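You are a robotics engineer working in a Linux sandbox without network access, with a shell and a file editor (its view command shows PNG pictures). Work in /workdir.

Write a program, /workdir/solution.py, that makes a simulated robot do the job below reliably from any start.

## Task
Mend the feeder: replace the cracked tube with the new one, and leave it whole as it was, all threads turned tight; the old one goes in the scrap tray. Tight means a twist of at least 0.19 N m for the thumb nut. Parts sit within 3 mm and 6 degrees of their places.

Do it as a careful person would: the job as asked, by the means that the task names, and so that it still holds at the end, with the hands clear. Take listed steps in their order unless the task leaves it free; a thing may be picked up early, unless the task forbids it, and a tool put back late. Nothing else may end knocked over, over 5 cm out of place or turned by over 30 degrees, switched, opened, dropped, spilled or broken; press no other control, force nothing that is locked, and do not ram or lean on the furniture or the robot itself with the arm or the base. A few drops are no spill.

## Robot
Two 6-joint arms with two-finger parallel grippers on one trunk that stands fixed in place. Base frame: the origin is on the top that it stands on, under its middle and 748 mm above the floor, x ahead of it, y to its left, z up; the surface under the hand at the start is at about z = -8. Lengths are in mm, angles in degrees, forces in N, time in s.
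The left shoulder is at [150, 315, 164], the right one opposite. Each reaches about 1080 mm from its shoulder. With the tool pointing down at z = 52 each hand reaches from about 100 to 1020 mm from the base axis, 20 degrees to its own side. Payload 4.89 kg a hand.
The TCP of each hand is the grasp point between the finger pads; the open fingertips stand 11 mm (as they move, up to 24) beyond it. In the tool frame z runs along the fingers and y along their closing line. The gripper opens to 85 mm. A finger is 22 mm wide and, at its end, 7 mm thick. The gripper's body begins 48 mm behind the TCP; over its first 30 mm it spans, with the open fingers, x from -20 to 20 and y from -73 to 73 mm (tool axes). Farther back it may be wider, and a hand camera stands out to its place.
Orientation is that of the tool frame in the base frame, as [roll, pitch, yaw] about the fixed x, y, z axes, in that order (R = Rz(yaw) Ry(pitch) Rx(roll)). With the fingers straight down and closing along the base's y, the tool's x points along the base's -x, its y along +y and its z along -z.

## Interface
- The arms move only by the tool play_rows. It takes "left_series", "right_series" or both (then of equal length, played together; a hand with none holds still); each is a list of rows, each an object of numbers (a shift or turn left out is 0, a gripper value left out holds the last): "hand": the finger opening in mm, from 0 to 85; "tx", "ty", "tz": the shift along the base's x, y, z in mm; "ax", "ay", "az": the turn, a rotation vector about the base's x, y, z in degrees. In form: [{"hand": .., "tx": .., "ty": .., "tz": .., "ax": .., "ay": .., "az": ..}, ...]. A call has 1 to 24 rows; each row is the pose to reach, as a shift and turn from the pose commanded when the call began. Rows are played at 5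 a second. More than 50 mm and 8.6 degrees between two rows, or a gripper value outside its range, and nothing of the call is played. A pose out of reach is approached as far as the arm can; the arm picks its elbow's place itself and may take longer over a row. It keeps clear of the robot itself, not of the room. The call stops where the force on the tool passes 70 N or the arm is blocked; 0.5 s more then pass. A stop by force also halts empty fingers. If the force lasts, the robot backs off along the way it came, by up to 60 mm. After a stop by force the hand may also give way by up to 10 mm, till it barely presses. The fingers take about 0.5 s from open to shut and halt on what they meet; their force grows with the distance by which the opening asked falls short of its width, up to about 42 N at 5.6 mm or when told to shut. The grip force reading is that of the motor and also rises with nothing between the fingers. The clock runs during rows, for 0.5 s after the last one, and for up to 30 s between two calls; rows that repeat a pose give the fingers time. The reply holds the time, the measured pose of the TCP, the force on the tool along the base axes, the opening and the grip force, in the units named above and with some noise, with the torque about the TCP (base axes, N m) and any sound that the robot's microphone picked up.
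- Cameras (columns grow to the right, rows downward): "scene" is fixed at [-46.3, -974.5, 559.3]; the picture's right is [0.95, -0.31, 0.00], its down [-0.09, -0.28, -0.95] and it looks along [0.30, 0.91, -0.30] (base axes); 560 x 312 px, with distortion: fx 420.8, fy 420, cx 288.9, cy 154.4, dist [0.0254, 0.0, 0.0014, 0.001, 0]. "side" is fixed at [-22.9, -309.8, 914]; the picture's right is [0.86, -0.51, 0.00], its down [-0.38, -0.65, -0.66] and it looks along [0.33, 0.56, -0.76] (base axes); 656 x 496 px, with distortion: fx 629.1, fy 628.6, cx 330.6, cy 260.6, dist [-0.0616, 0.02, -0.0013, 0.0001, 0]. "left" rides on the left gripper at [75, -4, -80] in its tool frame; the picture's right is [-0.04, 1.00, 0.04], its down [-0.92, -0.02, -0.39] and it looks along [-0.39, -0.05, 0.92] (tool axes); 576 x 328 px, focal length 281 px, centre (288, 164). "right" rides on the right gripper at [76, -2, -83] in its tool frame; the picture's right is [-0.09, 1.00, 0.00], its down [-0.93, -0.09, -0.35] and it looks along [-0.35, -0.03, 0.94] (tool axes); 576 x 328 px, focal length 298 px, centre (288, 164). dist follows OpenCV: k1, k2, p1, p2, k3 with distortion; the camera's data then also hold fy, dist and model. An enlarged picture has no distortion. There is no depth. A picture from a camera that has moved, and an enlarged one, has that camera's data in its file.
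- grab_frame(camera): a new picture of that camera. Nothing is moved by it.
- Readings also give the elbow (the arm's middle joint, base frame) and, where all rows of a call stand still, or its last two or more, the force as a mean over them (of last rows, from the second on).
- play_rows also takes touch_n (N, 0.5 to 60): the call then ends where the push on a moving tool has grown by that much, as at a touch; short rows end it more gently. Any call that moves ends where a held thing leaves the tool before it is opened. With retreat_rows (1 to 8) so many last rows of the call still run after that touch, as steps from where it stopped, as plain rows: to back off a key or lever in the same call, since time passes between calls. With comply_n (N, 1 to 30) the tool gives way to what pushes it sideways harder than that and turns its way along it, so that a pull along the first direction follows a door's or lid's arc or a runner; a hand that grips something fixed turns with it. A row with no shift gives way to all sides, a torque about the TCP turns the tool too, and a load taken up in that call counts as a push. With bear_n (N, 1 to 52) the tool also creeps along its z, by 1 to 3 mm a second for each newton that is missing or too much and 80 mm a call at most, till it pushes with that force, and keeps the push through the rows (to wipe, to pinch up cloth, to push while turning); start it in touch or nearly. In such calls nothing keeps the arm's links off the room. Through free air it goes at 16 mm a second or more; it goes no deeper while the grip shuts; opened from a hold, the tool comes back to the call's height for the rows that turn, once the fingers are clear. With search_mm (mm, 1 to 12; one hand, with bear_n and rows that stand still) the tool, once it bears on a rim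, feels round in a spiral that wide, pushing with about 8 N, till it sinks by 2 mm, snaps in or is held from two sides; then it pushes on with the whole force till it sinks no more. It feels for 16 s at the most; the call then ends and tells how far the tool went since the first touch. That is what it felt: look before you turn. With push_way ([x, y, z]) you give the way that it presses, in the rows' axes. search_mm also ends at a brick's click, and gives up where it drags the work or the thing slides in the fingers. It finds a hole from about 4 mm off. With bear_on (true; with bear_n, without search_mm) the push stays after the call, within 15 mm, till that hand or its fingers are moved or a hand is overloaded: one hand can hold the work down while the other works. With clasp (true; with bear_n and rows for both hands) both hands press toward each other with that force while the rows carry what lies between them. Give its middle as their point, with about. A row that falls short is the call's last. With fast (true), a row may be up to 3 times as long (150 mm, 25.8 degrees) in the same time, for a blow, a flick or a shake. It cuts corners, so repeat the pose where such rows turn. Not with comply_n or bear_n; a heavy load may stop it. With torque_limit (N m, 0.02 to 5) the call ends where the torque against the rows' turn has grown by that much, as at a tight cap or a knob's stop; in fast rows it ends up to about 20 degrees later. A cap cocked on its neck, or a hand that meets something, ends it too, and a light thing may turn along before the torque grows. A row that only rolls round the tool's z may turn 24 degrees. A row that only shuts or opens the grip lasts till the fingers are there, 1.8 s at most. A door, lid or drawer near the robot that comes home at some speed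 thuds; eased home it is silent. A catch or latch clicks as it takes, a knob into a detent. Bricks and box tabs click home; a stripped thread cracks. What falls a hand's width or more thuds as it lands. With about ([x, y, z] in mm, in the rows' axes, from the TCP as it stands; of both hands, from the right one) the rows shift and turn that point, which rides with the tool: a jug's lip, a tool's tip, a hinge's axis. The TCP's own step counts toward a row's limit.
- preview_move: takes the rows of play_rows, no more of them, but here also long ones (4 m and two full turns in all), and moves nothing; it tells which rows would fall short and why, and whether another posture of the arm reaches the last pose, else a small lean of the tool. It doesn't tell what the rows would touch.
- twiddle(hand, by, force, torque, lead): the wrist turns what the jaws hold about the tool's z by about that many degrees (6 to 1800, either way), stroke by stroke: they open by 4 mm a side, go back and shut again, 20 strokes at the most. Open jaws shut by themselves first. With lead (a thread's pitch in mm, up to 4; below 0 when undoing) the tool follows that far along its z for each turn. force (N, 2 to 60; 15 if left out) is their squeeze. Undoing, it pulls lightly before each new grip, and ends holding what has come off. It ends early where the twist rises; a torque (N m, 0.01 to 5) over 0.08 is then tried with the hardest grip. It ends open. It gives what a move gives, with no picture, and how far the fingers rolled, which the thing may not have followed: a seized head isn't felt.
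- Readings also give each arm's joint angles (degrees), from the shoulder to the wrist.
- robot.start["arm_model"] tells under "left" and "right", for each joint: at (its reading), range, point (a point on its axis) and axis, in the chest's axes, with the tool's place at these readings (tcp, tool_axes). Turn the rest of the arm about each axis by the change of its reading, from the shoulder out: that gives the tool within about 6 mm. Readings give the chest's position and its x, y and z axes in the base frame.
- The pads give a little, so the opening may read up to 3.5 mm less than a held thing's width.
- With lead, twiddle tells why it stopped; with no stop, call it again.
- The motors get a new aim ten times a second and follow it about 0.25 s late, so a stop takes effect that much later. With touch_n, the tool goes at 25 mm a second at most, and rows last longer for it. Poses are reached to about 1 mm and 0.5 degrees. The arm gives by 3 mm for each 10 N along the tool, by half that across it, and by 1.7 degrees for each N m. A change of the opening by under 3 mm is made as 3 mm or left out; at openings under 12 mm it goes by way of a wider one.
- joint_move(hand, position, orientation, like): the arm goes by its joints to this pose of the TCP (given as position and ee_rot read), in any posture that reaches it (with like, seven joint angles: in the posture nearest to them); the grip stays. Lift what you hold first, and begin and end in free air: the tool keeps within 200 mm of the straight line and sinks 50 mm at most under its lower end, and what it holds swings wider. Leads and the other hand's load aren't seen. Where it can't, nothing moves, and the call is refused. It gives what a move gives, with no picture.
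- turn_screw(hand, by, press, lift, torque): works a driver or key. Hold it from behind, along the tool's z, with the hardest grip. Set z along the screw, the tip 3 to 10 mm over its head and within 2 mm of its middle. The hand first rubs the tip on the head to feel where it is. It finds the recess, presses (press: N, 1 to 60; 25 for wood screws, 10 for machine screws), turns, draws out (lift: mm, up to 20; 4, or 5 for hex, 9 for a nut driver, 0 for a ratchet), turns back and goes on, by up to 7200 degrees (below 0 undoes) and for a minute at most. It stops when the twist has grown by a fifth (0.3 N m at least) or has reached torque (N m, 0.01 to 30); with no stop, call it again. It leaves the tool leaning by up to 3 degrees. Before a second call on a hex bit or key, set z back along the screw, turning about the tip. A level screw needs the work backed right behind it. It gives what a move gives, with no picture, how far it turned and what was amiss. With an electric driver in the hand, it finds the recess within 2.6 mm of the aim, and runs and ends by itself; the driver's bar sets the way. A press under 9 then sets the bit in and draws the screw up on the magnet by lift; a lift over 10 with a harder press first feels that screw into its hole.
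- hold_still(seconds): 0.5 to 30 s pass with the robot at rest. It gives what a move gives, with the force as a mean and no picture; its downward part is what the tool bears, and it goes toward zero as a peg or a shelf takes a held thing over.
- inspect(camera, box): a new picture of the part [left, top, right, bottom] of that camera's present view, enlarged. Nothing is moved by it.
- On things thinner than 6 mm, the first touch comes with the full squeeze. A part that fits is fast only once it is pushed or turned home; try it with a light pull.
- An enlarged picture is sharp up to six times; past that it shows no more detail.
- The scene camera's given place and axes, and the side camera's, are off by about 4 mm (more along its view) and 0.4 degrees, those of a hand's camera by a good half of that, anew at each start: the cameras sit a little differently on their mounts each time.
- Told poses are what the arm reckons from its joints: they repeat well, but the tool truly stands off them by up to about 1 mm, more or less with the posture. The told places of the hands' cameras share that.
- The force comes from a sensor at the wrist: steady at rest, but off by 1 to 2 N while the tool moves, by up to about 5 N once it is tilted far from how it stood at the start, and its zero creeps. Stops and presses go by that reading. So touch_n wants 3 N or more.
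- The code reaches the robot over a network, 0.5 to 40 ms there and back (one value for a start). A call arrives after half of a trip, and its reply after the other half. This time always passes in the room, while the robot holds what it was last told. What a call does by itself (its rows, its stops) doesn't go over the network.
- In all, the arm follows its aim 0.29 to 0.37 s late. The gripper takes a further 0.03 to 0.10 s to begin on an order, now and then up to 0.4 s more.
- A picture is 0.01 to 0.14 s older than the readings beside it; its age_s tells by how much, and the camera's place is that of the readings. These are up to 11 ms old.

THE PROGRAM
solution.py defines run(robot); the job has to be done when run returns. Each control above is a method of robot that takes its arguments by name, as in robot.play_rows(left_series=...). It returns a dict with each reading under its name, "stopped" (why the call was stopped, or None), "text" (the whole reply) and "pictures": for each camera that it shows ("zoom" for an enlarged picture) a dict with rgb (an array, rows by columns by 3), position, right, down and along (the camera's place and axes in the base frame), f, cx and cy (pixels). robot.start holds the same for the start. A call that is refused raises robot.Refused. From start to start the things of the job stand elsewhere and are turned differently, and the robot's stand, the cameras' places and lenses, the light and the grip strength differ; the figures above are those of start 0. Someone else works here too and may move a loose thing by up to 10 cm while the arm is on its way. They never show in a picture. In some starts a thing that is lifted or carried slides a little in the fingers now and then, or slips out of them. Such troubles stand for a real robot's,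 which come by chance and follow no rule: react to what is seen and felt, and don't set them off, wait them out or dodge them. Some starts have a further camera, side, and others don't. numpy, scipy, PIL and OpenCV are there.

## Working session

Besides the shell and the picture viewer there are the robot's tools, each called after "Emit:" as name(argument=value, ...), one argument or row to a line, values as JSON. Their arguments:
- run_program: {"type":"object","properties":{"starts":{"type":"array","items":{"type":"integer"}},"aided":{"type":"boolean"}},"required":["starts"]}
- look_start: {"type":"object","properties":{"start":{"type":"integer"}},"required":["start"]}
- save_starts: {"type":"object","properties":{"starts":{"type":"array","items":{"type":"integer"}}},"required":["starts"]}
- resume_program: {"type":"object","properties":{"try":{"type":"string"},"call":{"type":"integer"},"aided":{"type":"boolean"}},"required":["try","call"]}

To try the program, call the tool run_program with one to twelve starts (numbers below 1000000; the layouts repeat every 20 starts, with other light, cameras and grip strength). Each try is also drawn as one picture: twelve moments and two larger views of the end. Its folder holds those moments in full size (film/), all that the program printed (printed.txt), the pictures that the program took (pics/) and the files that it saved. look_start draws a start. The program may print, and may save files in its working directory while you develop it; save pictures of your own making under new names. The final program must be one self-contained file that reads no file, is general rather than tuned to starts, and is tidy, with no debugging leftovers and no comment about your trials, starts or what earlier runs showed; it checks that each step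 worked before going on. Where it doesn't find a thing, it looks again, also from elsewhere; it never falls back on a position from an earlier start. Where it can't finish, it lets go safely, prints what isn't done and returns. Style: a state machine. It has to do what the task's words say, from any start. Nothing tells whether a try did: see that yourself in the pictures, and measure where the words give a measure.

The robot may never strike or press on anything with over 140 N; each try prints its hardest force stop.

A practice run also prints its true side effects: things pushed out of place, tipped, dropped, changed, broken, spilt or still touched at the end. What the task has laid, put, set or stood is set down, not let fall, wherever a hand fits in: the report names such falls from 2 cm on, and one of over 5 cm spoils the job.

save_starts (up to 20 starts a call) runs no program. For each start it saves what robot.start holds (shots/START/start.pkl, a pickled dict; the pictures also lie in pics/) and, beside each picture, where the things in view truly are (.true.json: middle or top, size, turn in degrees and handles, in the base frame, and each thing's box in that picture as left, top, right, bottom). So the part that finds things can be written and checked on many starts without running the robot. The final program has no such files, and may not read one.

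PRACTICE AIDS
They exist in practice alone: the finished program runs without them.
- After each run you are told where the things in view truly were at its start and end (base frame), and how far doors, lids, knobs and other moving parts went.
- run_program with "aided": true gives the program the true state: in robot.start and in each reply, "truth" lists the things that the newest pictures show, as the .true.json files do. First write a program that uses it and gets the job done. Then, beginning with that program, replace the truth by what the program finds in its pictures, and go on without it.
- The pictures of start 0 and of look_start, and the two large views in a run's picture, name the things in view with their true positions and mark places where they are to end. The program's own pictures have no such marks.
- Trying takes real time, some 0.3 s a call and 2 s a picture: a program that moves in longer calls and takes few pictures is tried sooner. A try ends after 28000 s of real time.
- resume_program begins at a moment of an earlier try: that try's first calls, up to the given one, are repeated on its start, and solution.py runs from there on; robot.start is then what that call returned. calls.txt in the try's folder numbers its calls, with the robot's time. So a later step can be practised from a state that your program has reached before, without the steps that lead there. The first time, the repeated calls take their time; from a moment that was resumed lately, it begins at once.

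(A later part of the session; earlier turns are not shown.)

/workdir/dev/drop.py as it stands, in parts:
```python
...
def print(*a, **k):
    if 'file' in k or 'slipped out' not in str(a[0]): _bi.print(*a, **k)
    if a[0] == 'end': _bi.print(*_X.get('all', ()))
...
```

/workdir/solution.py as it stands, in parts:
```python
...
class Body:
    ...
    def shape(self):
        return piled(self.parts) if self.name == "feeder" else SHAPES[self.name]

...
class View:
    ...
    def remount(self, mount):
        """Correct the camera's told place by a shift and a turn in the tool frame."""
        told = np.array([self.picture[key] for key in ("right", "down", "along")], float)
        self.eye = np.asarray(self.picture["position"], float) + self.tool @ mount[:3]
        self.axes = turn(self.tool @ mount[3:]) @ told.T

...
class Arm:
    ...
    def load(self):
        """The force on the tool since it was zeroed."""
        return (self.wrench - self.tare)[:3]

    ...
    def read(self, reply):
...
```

```bash
cd /workdir && cat dev/src/h_job.py | sed -n 330,616p
```

```text
        """The loose parts of the mended feeder that do not stand upright on the table."""
        return [part for part in self.room.others("feeder", "leaflet", "tray", "cracked tube")
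                if part.lean > 1 or part.at[2] > self.room.table + 2]

    @property
    def scrapped(self):
        tray, tube = self.things.get("tray"), self.things.get("cracked tube")
        return bool(tray and tube and np.abs(tray.local(tube.middle)[:2]).max() < 42)

    def withdraw(self):
        if not self.arm.stands_at(self.arm.lookout):
            self.scout.travel(self.arm, self.arm.lookout)
            self.arm.set_gap(85)

    def look_from_above(self):
        self.withdraw()
        self.scout.man_lookouts()

    def employ(self, arm):
        """Make this the arm at work, and park the other."""
        if arm is not self.arm:
            self.withdraw()
        for other in self.arms:
            if other is not arm and not other.stands_at(other.park):
                other.move(other.park)
        if arm.stands_at(arm.park):
            arm.move(arm.lookout)
        self.arm, self.reviewed = arm, False

    def on_rod(self, part):
        return part.lean < 20 and level_distance(part.middle, self.feeder.at) < 20

    def errands(self):
        """What may be done next, as (part, errand). Taking the feeder apart makes room for a fallen part."""
        parts, fallen = self.feeder.parts, self.fallen
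        for part in fallen:
            yield part.name, self.put_aside
        if any(map(self.on_rod, fallen)):
            return
        if len(parts) > 2 and (fallen or "cracked tube" in parts):
            yield parts[-1], self.put_aside
        elif not self.scrapped:
            yield "cracked tube", self.scrap
        elif parts == MENDED_ORDER:
            yield "nut", None if self.tightness else self.screw
        elif not fallen:
            yield MENDED_ORDER[len(parts)], self.mount

    def make_plan(self):
        """Plan the errand and employ an arm for it; tells whether there is room."""
        grips = grip_poses(self.part, any_tilt=self.errand != self.mount and not self.on_rod(self.part))
        goals = self.goals()
        for margin, arm in product(MARGINS, sorted(self.arms, key=lambda arm: arm is not self.arm)):
            self.plan = self.room.transfer(arm, self.part, grips, goals, margin)
            if self.plan:
                self.employ(arm)
                return True
        return False

    def plan_detour(self):
        """Plan to bring the part to some other place first."""
        part, self.errand = self.part, self.put_aside
        self.room.failed_spots.append(part.at)
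        for wedged in (False, True) if part.lean < 179 and not self.on_rod(part) else (False,):
            self.things[self.name] = replace(part, wedged=wedged)
            if self.make_plan():
                return True
        self.things[self.name] = part
        return False

    def plan_clearing(self):
        """Plan to move a loose neighbour out of the way of the part."""
        part = self.part
        neighbours = self.room.others(part.name, "feeder", "leaflet", "tray", "cracked tube")
        for gap, self.name in sorted((other.distance(part.balls()[:, :3]).min(), other.name) for other in neighbours):
            if gap < 25 and self.plan_detour():
                return True
        self.name = part.name
        return False

    def goals(self):
        """Where the part may go, as (cost, place, spin), the best first."""
        part = self.part
        if self.errand == self.put_aside:
            spots = self.room.free_spots(part)
            return sorted(((cost, spot, spin) for (cost, spot), spin in product(spots, (0, 45, -45, 90, -90, 180))),
                          key=lambda goal: goal[0] + 0.4 * abs(goal[2]))
        if self.errand == self.scrap:
            return [(0, self.things["tray"].at + 4 * UP, spin) for spin in range(0, 360, 30)]
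        return [(40 * bool(spin), self.feeder.seat_of(self.name).at, self.feeder.yaw - part.yaw + spin)
                for spin in range(0, 360, part.shape.period or 30)]

    def belongs_on_top(self, name):
        parts = self.feeder.parts + (name,)
        return parts in (FOUND_ORDER[:len(parts)], MENDED_ORDER[:len(parts)])

    def attach(self):
        """Count a loose part that stands at its seat to the feeder."""
        for part in self.room.others():
            if self.belongs_on_top(part.name) and self.seated(part):
                self.things["feeder"] = replace(self.feeder, parts=self.feeder.parts + (part.name,))
                del self.things[part.name]

    def detach(self):
        """Count the feeder's top part as a loose one."""
        *below, top = self.feeder.parts
        self.things[top] = self.feeder.seat_of(top)
        self.things["feeder"] = replace(self.feeder, parts=tuple(below))

    def centre_feeder(self, part):
        """Take the rod to be where this part of the feeder is."""
        self.things["feeder"] = replace(self.feeder, at=np.r_[part.at[:2], self.room.table])

    def skew(self, part):
        """The turn that would bring a part to its yaw in the feeder."""
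        return wrap(self.feeder.yaw - part.yaw, part.shape.period) if part.shape.period else 0.0

    def seated(self, part):
        """Whether a part sits at its place in the feeder."""
        off = part.middle - self.feeder.seat_of(part.name).middle
        return np.hypot(*off[:2]) < 4 and abs(off[2]) < 4.5 and part.lean < 6 and abs(self.skew(part)) < 4.5

    def circle_feeder(self, stations):
        """Pictures of the feeder, each from as near to its station as there is room."""
        arm, feeder = self.arm, self.feeder
        for yaw, tilt, height in stations:
            yaws = bearing(feeder.at - arm.base) + yaw + np.array(sorted(span(90, 10), key=abs))
            poses = arm.unwound(backed_off(poses_holding(np.zeros(3), feeder.point(60), yaws, tilt),
                                           (height - 60) * feeder.scale))
            for pose in poses[self.room.clearance(arm, poses, 85) > 15][:1]:
                self.scout.travel(arm, pose, 85)
                yield self.scout.view(arm, replace(feeder, parts=FOUND_ORDER).hull(10))

    def found_on_rod(self, name):
        """See from two sides whether a lost part is on the rod."""
        if not self.belongs_on_top(name):
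            return False
        self.employ(self.arm)
        views = [self.scout.view(self.arm, self.feeder.hull(15)), *self.circle_feeder(STATIONS[1:3])][-2:]
        seat = self.feeder.seat_of(name).at
        ways = [way.moved(seat * [1, 1, 0]) for way in resting(name, seat[2], self.feeder.scale, (0, 15))]
        sureness, part = likeliest(views, ways, grid(span(14, 2), span(14, 2), range(0, 10, 2)), [self.feeder])
        if sureness < SURE or part.bottom < seat[2] - 5:
            return False
        self.things[name] = part
        return True

    def confirm(self, name):
        """Check that the thing below the held part has not been moved."""
        thing = self.things[name]
        view = self.scout.view(self.arm, thing.hull(10))
        in_view = len(view.edges_of(thing, [self.part])[0]) > 25
        if in_view and all(sight(view, thing, [self.part], reach)[0] < 0.42 for reach in (0, 6)):
            self.lost.add(name)
            raise Trouble(f"the {name} is not where it was")

    def inspect_feeder(self):
        """Measure where the rod stands, and how the top part sits on it."""
        feeder = self.feeder
        view = self.scout.view(self.arm, feeder.hull(4))
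        sureness, feeder = sight(view, feeder, self.room.others("feeder"))
        if sureness < 0.45:
            self.lost.add("feeder")
            raise Trouble("the feeder is not where it was")
        dish = refine([view], feeder.seat_of("dish"), 2 * LEVEL, others=[replace(feeder, parts=feeder.parts[1:])])
        self.centre_feeder(dish)
        name = feeder.parts[-1]
        if name != "dish":
            self.detach()
            self.things[name] = sight_on_rod(view, self.feeder, name)[1].squared()

    def reach_for(self, grip):
        if self.arm.feel(grip):
            raise Trouble(f"the hand met something on its way to the {self.name}")

    def take_hold(self, part, force=GRIP):
        arm = self.arm
        if not arm.grip(*width_range(part), force):
            arm.set_gap(opening(part))
            raise Trouble(f"the fingers did not close on the {self.name}")
        self.things.pop(self.name)
        self.handled.add(self.name)
        self.held = part.seen_from(arm.tcp, arm.axes)
        self.held = self.held.moved(self.held.middle * [0, -1, 0])

    def gauge(self):
        arm, part = self.arm, self.part
        self.held = in_fingers(self.scout.view(arm, part.hull(14)), part).seen_from(arm.tcp, arm.axes)

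    def pose_for(self, place, yaw=None):
        """The tool pose that stands the held part upright at a place."""
        spin = self.skew(self.part) * (self.errand == self.mount) if yaw is None else yaw - self.arm.pose[3]
        return standing_poses(self.part, self.arm.pose[None], place, spin)[0]

    def carry_over(self, place):
        self.scout.travel(self.arm, self.pose_for(place, self.plan.yaw), held=self.held)

    def set_down(self, place):
        self.gauge()
        self.arm.move(self.pose_for(place + STAND_OFF * UP))
        touched = self.arm.feel(self.pose_for(place - 15 * UP))
        part = self.part
        if not touched or part.bottom > place[2] + 15:
            self.room.failed_spots.append(place)
            raise Trouble(f"the {self.name} did not come down on a bare place")
        self.release()
        self.things[self.name] = standing(self.name, np.r_[part.at[:2], place[2]], part.yaw, part.scale)
        if part.lean > 10:
            self.lost.add(self.name)

    def let_go(self, gap):
        if self.name == "nut" and self.on_rod(self.part):
            self.arm.bear(0)
        self.things[self.name], self.held = self.part, None
        self.arm.set_gap(gap)

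    def release(self):
        self.let_go(opening(self.part))
        self.arm.move(backed_off(self.arm.pose), 20)

    def free_hand(self):
        """Put down what the fingers hold, or note that it is gone, and get clear of the things."""
        arm = self.arm
        if self.held and not arm.least_gap:
            self.lost.add(self.name)
            self.things[self.name], self.held = self.part.moved((self.room.table - self.part.bottom) * UP), None
        elif self.held and self.name == "nut" and self.on_rod(self.part) and self.threaded():
            self.release()
        elif self.held:
            self.errand = self.put_aside
            self.lift()
            plan = self.room.transfer(arm, self.part, arm.pose[None], self.goals(), 0)
            if not plan:
                raise Trouble(f"there is no place to put the {self.name} down")
            self.plan = plan
            self.put_aside()
        if arm.tcp[2] < self.rod_top + 40:
            retreats = np.linspace(backed_off(arm.pose), arm.pose, 5, endpoint=False)
            arm.move(retreats[np.minimum(self.room.clearance(arm, retreats, arm.gap), 8).argmax()], 15)

    def lower_in_place(self):
        if self.held and self.arm.feel(at_height(self.arm.pose, self.room.table)):
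            self.release()

    def turn_nut(self, angle, **limit):
        """Returns the twist that the turn met, counted toward tight."""
        stopped = self.arm.roll(angle, self.part.at, THREAD_PITCH, **limit)
        if stopped and not limit:
            raise Trouble(f"turning the nut was stopped: {stopped}")
        return limit["torque_limit"] if stopped else self.arm.twist

    def wind_up(self, press):
        """Turn the nut on by small steps. Returns the most twist that lasted over two of them."""
        arm, twists = self.arm, [self.arm.twist]
        while True:
            if arm.load[2] < press - 4:
                arm.bear(press)
            twists.append(self.turn_nut(-3 if max(twists) < 0.2 else -2))
            lasting = np.minimum(twists[1:], twists[:-1])
            tight = lasting >= BARELY_TIGHT
            spent = len(twists) > 20 or arm.roll_left(arm.pose, -1) < 3 or self.slid_down_nut
            if spent or tight[:-5].any() or (tight.any() and twists[-1] >= MOST_TWIST):
                return lasting.max()

    def regrip(self, way, force=GRIP):
        """Let the nut go, roll the wrist to the end of its range and grip again."""
        arm = self.arm
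        self.let_go(grip_width(self.part) + 12)
        height = max(self.part.at[2], self.feeder.seat_of("nut").at[2])
        nut = self.things["nut"] = replace(self.part, at=np.r_[self.part.at[:2], height], axes=AXES)
        arm.roll(way * arm.roll_left(arm.pose, way), arm.tcp)
        arm.move(np.r_[grip_poses(nut)[0, :3], arm.pose[3], 0])
        self.take_hold(nut, force)

    def threaded(self):
        """Pull lightly on the nut: while it is on the thread, it does not come along."""
        arm = self.arm
        arm.bear(0)
        height = arm.tcp[2]
        arm.nudge(3.5 * UP)
        fast = arm.tcp[2] < height + 1.5 or arm.load[2] < -3
        arm.nudge(-3.5 * UP)
        return fast


def run(robot):
    Job(robot).run()
```

```bash
cd /workdir && for s in 117 118 119; do echo == $s; grep -n -i "left the\|leaves\|thud\|slip\|fell" runs/031_start$s/calls.txt | cut -c1-260 | head; done; sed -n 1,5p runs/031_start119/calls.txt | cut -c1-300; cat dev/mont.py
```

```text
== 117
== 118
== 119
1 1.0 s play_rows
2 1.9 s play_rows
3 4.3 s play_rows
4 6.6 s play_rows
5 6.7 s inspect
import sys,cv2,numpy as np,glob
# usage: mont.py cols width files...
cols=int(sys.argv[1]); W=int(sys.argv[2]); fs=sys.argv[3:]
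ims=[]
for f in fs:
    flip=f.endswith(':r'); f=f[:-2] if flip else f
    im=cv2.imread(f)
    if flip: im=im[::-1,::-1]
    im=cv2.resize(im,(W,int(im.shape[0]*W/im.shape[1])),interpolation=cv2.INTER_AREA if W<im.shape[1] else cv2.INTER_CUBIC)
    p=f.split('/'); lab=p[-1][:-4]
    if len(set(x.split('/')[1] if '/' in x else '' for x in fs))>1 and len(p)>2: lab=p[1][4:]+' '+lab
    cv2.putText(im,lab,(3,14),0,0.45,(0,255,255),1); ims.append(im)
H=max(i.shape[0] for i in ims)
ims=[np.vstack([i,np.zeros((H-i.shape[0],W,3),np.uint8)]) for i in ims]
while len(ims)%cols: ims.append(np.zeros((H,W,3),np.uint8))
cv2.imwrite('/workdir/dev/t.png',np.vstack([np.hstack(ims[i:i+cols]) for i in range(0,len(ims),cols)]))
```

```bash
cd /workdir && for s in 117 118 119; do echo == $s; ls runs/031_start$s/pics/*.png | xargs -n1 basename | sed 's/_zoom.png//' | tr '\n' ' '; echo; done; python dev/mont.py 6 260 $(ls runs/031_start119/pics/*_zoom.png | sed -n '9,14p;25,66p')
```

```text
== 117
000_left.png 000_right.png 000_scene.png 000_side.png 006 007 008_right.png 009_left.png 010 011 012 014 015 017 020 022 028 031 036 133 134 135 136 137 138 139 141 146 154 162 170 179 187 193 201 210 218 219 225 230 237 238 245 247 249 257 258 266 272 275 277 285 286 291 293 297 304 305 312 315 317 324 325 332 335 343 351 354 361 362 510 511 512 513 
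== 118
000_left.png 000_right.png 000_scene.png 000_side.png 006 007 008_right.png 009_left.png 010 011 012 014 015 017 021 023 027 030 035 119 127 135 144 152 161 170 178 186 194 202 203 211 213 220 221 227 231 235 241 243 246 254 255 259 263 267 271 275 280 284 288 292 296 300 305 309 313 317 321 325 330 334 338 342 347 352 356 363 368 375 378 382 390 391 397 399 401 409 410 416 419 421 432 433 434 435 436 437 438 439 440 444 446 454 455 461 463 466 474 475 623 624 625 626 
== 119
000_left.png 000_right.png 000_scene.png 000_side.png 006 007 008_right.png 009_left.png 010 012 013 014 015 018 020 023 026 029 034 120 128 142 143 144 145 146 147 148 149 151 156 164 172 181 188 196 204 212 213 221 224 232 233 238 242 247 251 256 259 263 269 270 271 272 273 274 275 276 277 278 279 280 281 282 285 288 290 292 294 297 302 310 311 318 324 327 331 338 339 344 347 349 356 357 363 367 369 376 377 383 385 389 397 398 536 537 538 
```

View /workdir/dev/t.png

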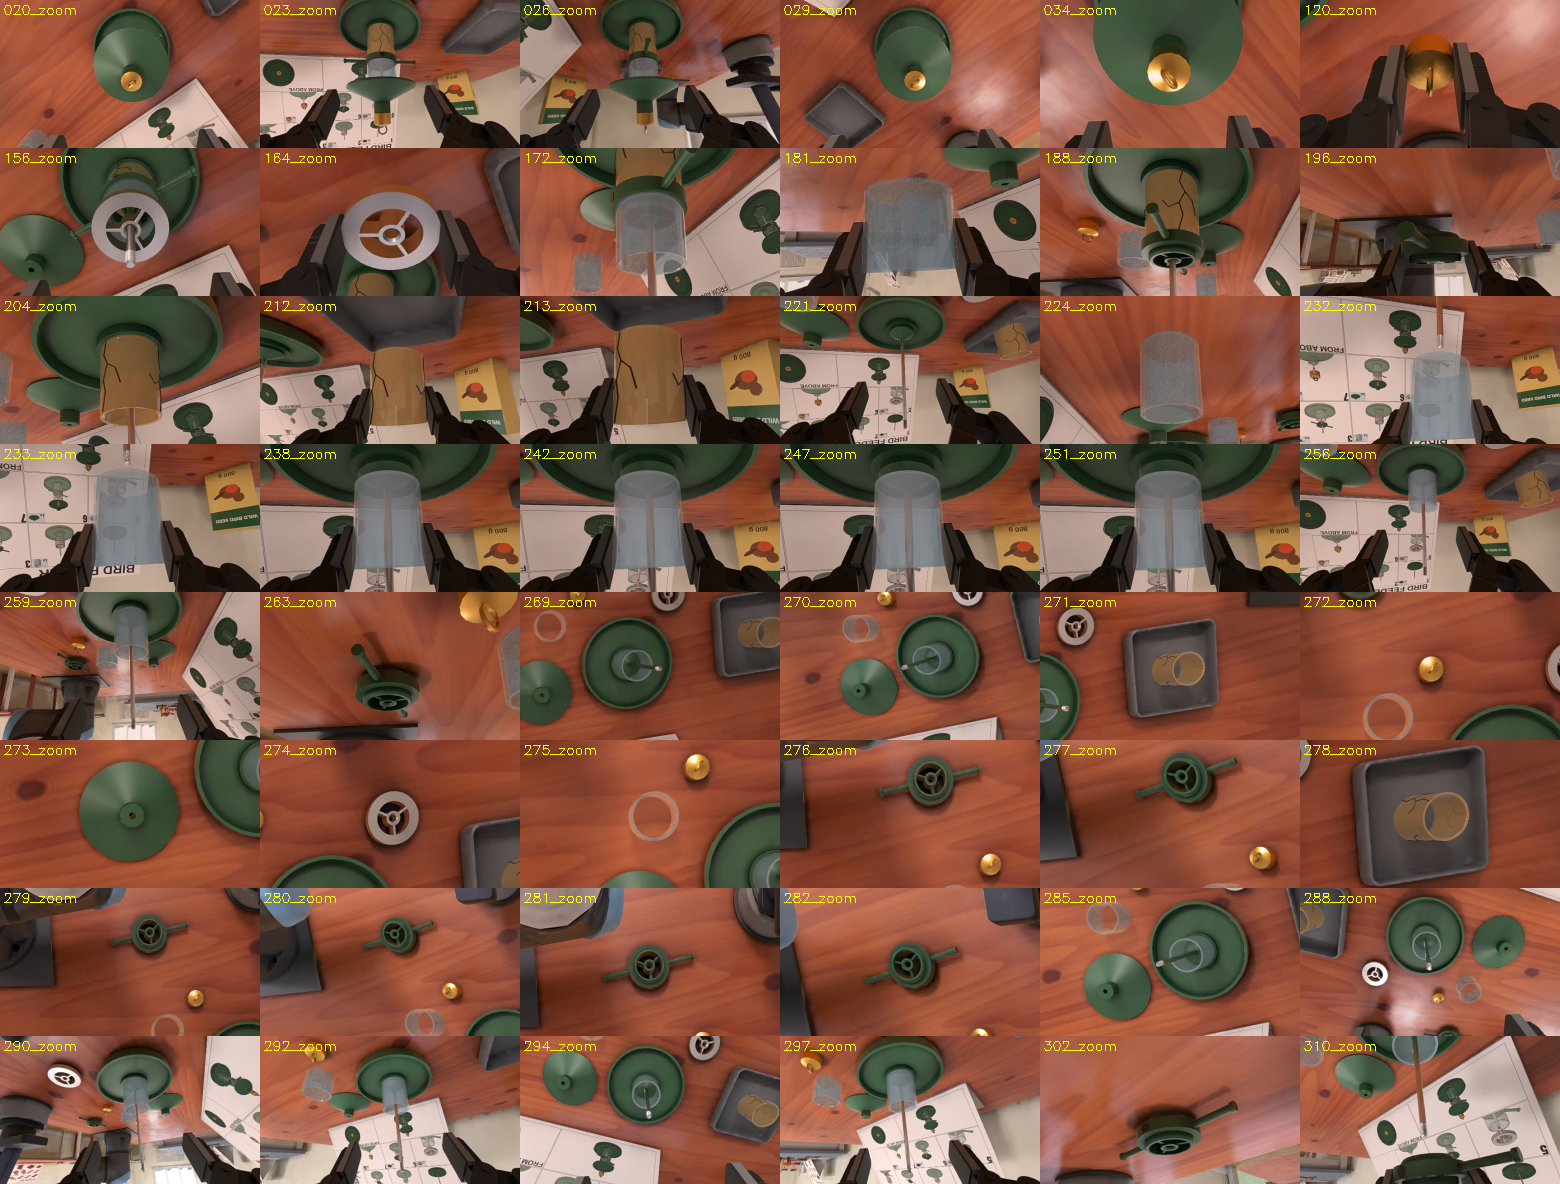

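```bash
cd /workdir && p=runs/031_start118/pics; q=runs/031_start117/pics; r=runs/031_start119/pics; python dev/mont.py 6 260 $q/{036,133,135,138,139,141}_zoom.png $r/{128,142,147,148,149,151}_zoom.png $p/{243,246,254,255,259,275,300,330,352,356,363,368,421,432,438,440,444,446}_zoom.png;  for s in 114 115 116 120 121 122 123 124 125; do echo == $s; ls runs/031_start$s/pics/*.png | xargs -n1 basename | sed 's/_zoom.png//' | grep -v png | tr '\n' ' '; echo; done
```

```text
== 114
006 007 010 011 012 014 015 017 020 022 026 028 034 107 115 124 132 140 148 156 164 172 180 188 189 197 200 208 209 216 218 220 228 229 237 240 242 251 252 258 260 263 271 272 278 282 285 292 293 300 302 305 313 314 439 440 441 442 
== 115
006 007 010 011 012 014 015 017 020 022 028 031 036 121 129 137 144 152 160 169 176 184 192 200 201 209 212 220 221 227 230 232 239 240 245 249 259 262 264 272 273 278 280 282 290 291 297 300 302 310 311 317 319 323 330 331 482 483 484 485 
== 116
006 007 010 011 012 014 015 017 020 022 026 029 034 114 122 130 138 146 155 163 170 179 187 195 196 205 207 215 216 222 225 227 234 235 243 250 253 255 262 263 270 272 274 282 283 289 292 295 303 304 310 314 318 325 326 475 476 477 478 
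== 120
006 007 010 011 012 014 015 017 021 023 027 030 035 119 127 135 142 150 158 166 174 182 190 198 199 207 209 217 218 225 227 229 236 237 238 239 240 241 242 243 244 245 246 247 248 249 250 251 252 254 255 256 261 263 270 271 278 281 286 294 295 300 302 306 313 314 320 324 326 333 334 340 344 347 354 355 526 527 528 529 
== 121
006 007 010 011 012 014 015 017 021 023 027 029 035 114 122 130 138 146 154 163 170 178 189 197 198 208 210 219 220 227 231 235 242 243 248 252 256 260 264 269 273 277 281 285 289 294 298 302 306 310 314 319 323 327 331 335 339 344 348 352 356 366 375 376 377 378 379 380 381 382 383 388 391 398 399 403 415 422 426 428 435 436 441 443 446 453 454 460 463 465 473 474 480 482 485 493 494 623 624 625 626 
== 122
006 007 010 012 013 014 015 018 022 024 028 030 036 124 132 140 147 155 163 171 178 186 194 202 203 213 215 223 224 230 236 238 246 247 253 257 259 266 267 273 275 277 284 285 292 295 297 304 305 312 314 317 325 326 501 502 503 504 
== 123
006 007 010 011 012 014 015 017 020 022 026 028 034 124 132 140 147 155 164 172 179 187 196 204 205 213 215 223 224 230 233 235 242 243 248 252 258 265 268 270 278 279 284 286 289 297 298 304 307 310 317 318 324 327 330 338 339 340 341 342 343 344 345 346 347 352 354 362 363 528 529 530 531 
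== 124
006 007 010 011 012 014 015 017 021 023 027 030 035 109 117 125 134 142 150 158 166 174 187 195 196 205 207 214 215 222 224 230 238 239 246 250 252 259 260 267 269 271 279 280 286 289 291 299 300 306 310 313 320 321 461 462 463 464 
== 125
006 007 010 011 012 014 015 017 020 022 026 028 034 106 115 123 130 138 149 158 165 173 182 190 191 198 202 211 212 219 221 223 231 232 240 243 245 253 254 260 262 264 272 273 279 283 286 293 294 301 303 306 314 315 438 439 440 441 
```

View /workdir/dev/t.png

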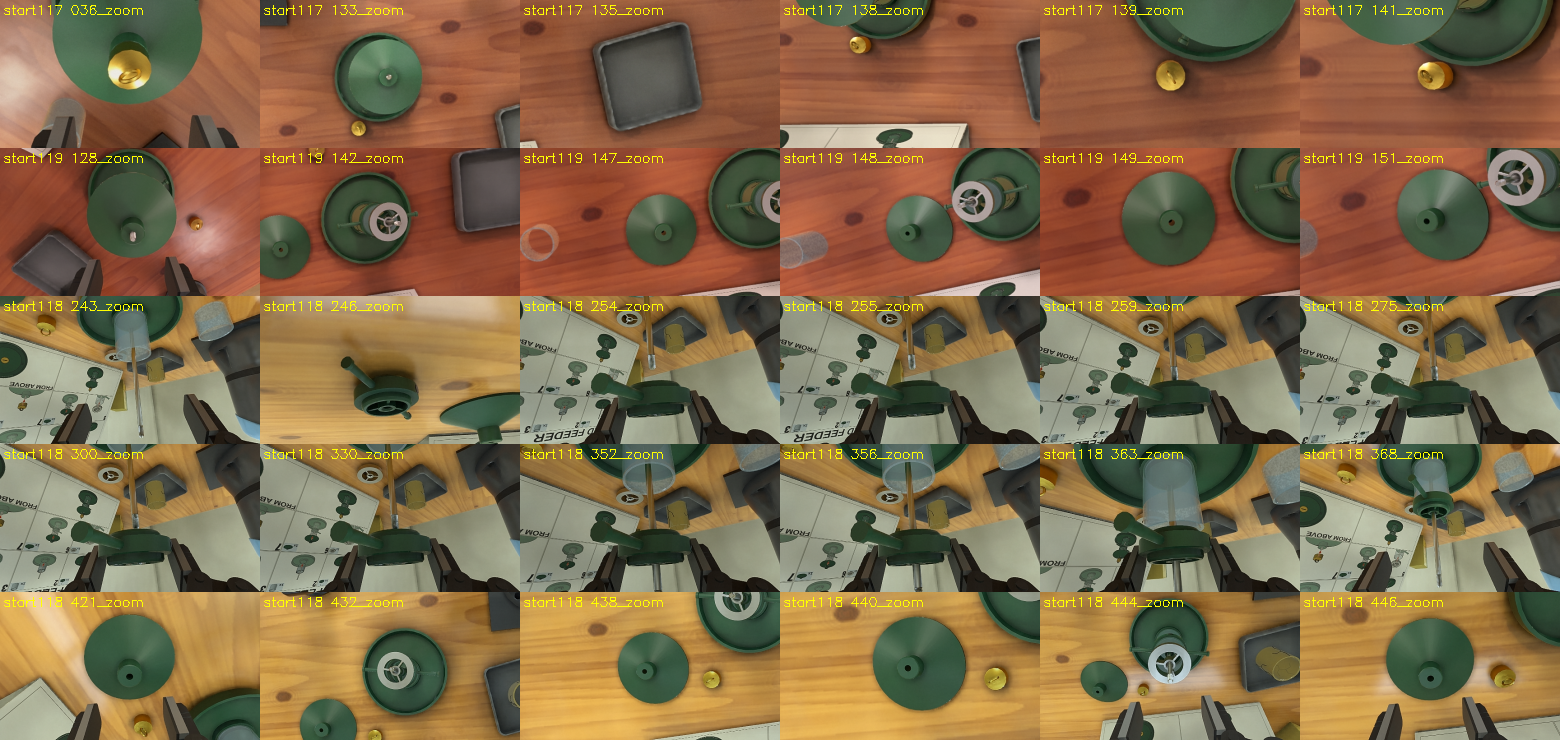

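```bash
cd /workdir; cmp solution.py runs/031_start121/solution.py && echo same; p=runs/031_start121/pics; python dev/mont.py 4 390 $p/{231,235,242,243,248,269,310,356,398,399,403,415}_zoom.png; grep -n "def in_fingers" -A32 solution.py
```

```text
same
658:def in_fingers(view, part):
659-    """How a held part sits: as it was, unless it has clearly slid or swung between the pads."""
660-    across = view.tool[:, 1]
661-    plane = np.array([across, unit(np.cross(across, part.middle - view.eye))])
662-    sizes = [replace(part, scale=part.scale * (1 + growth)) for growth in span(0.025, 0.012)]
663-    _, sized = best_match([view], sizes, grid(span(1, 0.5), span(2, 0.5)) @ plane, 0.5)
664-    sized = refine([view], sized, plane, growth=0.01)
665-    kept = replace(sized, scale=part.scale)
666-    swings = [kept.moved(rotation=angle * across) for angle in span(21, 3)]
667-    guesses = ranked([view], swings, grid(span(5, 1), span(15, 1)) @ [np.cross(across, UP), UP], 1)
668-    slid = max((refine([view], guess, 2 * AXES, [3 * across], reaches=(6, 4, 2.5, 1.5)) for guess in guesses[:3]),
669-               key=lambda fitted: coverage(view, fitted))
670-    return slid if coverage(view, slid) > coverage(view, sized) + 0.11 else kept
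671-
672-
673-# ---------------------------------------------------------------------- arms
674-
675-UPPER_ARM, FOREARM, WRIST, HAND = 425.0, 392.0, 100.0, 242.0
676-SHOULDER_OFFSET, FOREARM_OFFSET, WRIST_OFFSET = 138.0, 7.0, 134.0
677-ROLL_STEP, ROLL_LIMIT, ELBOW_LIMITS = 23.5, 168.0, (20.0, 160.0)
678-STIFFNESS = np.array([5.5, 5.5, 2.7])  # of the upright tool, in N for each mm
679-GRIP, HARD_GRIP = 42.0, 70.0  # a grip that is harder than need be can chatter
680-MAST = np.array([(0, 0, 25, 68), (0, 0, 90, 62), (-70, 0, 105, 42), (40, 0, 100, 38)]
681-                + [(-0.3 * rise, 0, 120 + rise, 36) for rise in range(0, 900, 45)], float)
682-
683-
684-def chain(a, b, radius, count):
685-    """Balls (x, y, z, radius) along the links from a to b."""
686-    centres = a[:, None] + (b - a)[:, None] * np.linspace(0, 1, count)[:, None]
687-    return np.concatenate([centres, np.full(centres.shape[:2] + (1,), float(radius))], -1)
688-
689-
690-def carried(balls, poses):
```

View /workdir/dev/t.png

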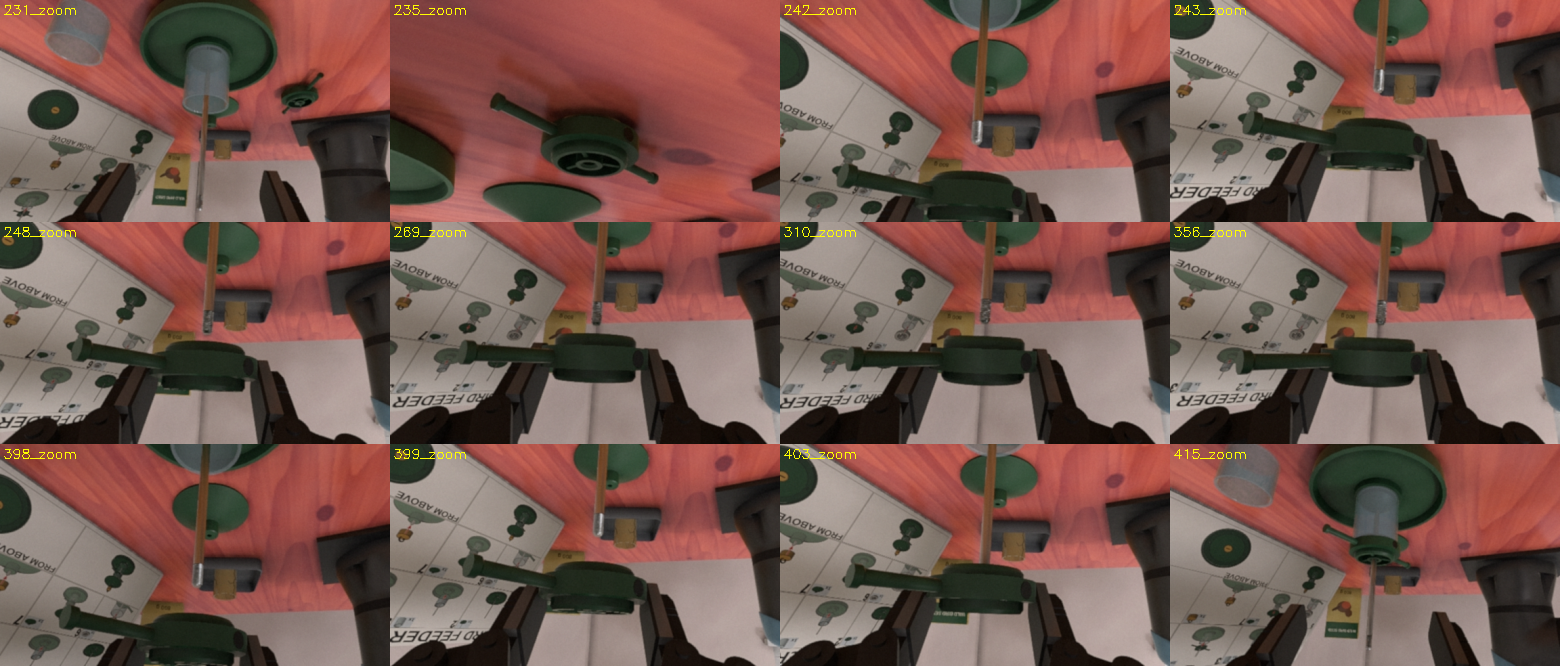

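```bash
cd /workdir && python - <<'E'
import cv2,numpy as np
p='runs/031_start119/pics/%s_zoom.png'
ims=[]
for n in ('023','026','188','196','302','311','318','324'):
    im=cv2.imread(p%n); h,w=im.shape[:2]
    im=im[:, int(w*.2):int(w*.8)]
    im=(255*(im/255.)**0.55).astype(np.uint8)
    im=cv2.resize(im,(390,370),interpolation=cv2.INTER_CUBIC)
    cv2.putText(im,n,(3,14),0,0.5,(0,255,255),1); ims.append(im)
cv2.imwrite('dev/ports.png',np.vstack([np.hstack(ims[:4]),np.hstack(ims[4:])]))
import json
for n in ('023','026','188','196','302','311','318','324'):
    j=json.load(open((p%n).replace('.png','.json'))); print(n,np.round(j['position']))
E
python -c "import ast;ast.parse(open('/workdir/solution.py').read());print('ok')"; grep -n "^import\|^from" solution.py
```

```text
023 [112. -62. 166.]
026 [ 344. -203.  165.]
188 [310. 169. 162.]
196 [142. -81.  93.]
302 [ 255. -261.   92.]
311 [197.  46. 219.]
318 [137.  84. 162.]
324 [142.  92. 162.]
ok
8:from collections import Counter
9:from dataclasses import dataclass, replace
10:from functools import cached_property, lru_cache
11:from itertools import product
13:import cv2
14:import numpy as np
15:from scipy.sparse.csgraph import dijkstra
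16:from scipy.spatial.transform import Rotation
```

View /workdir/dev/ports.png

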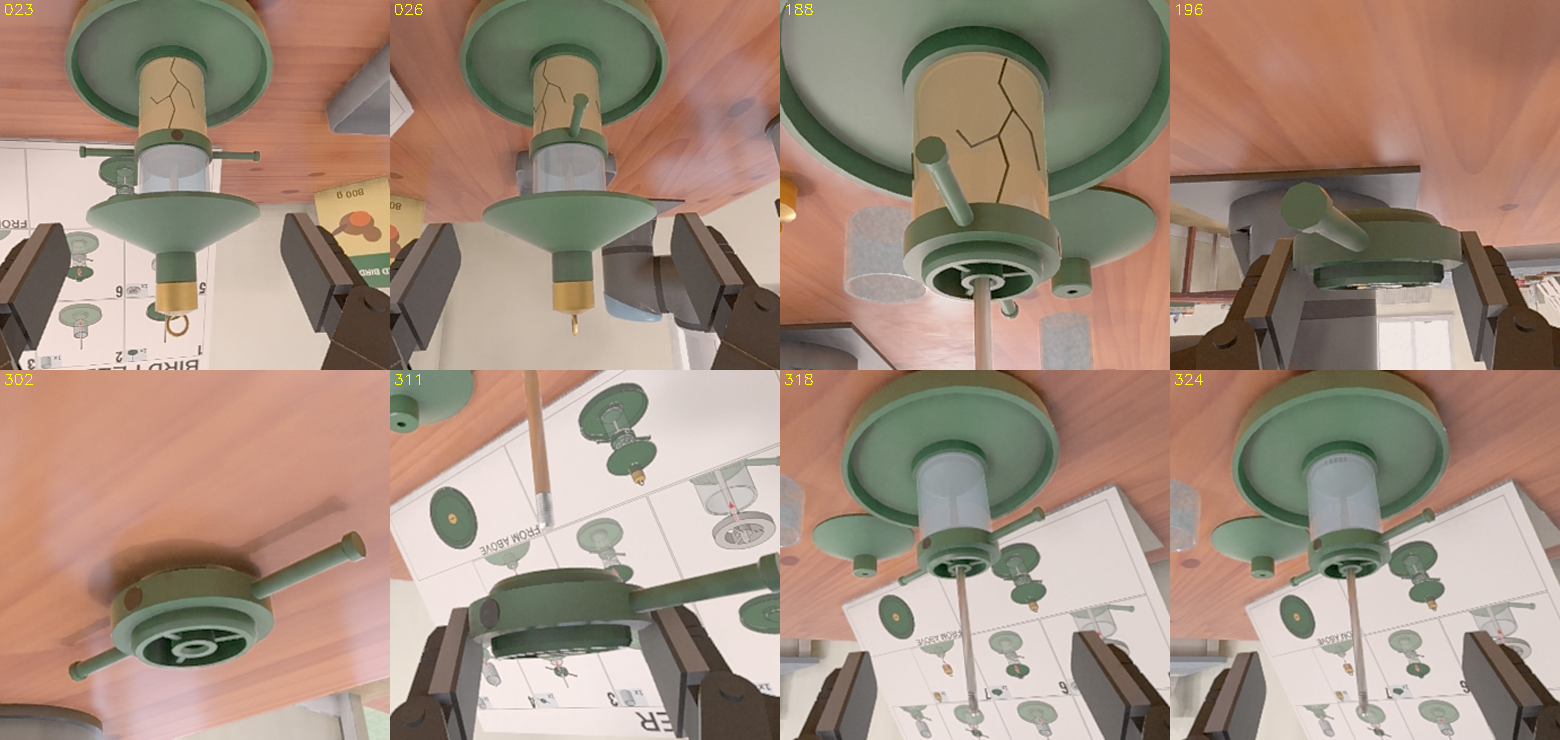

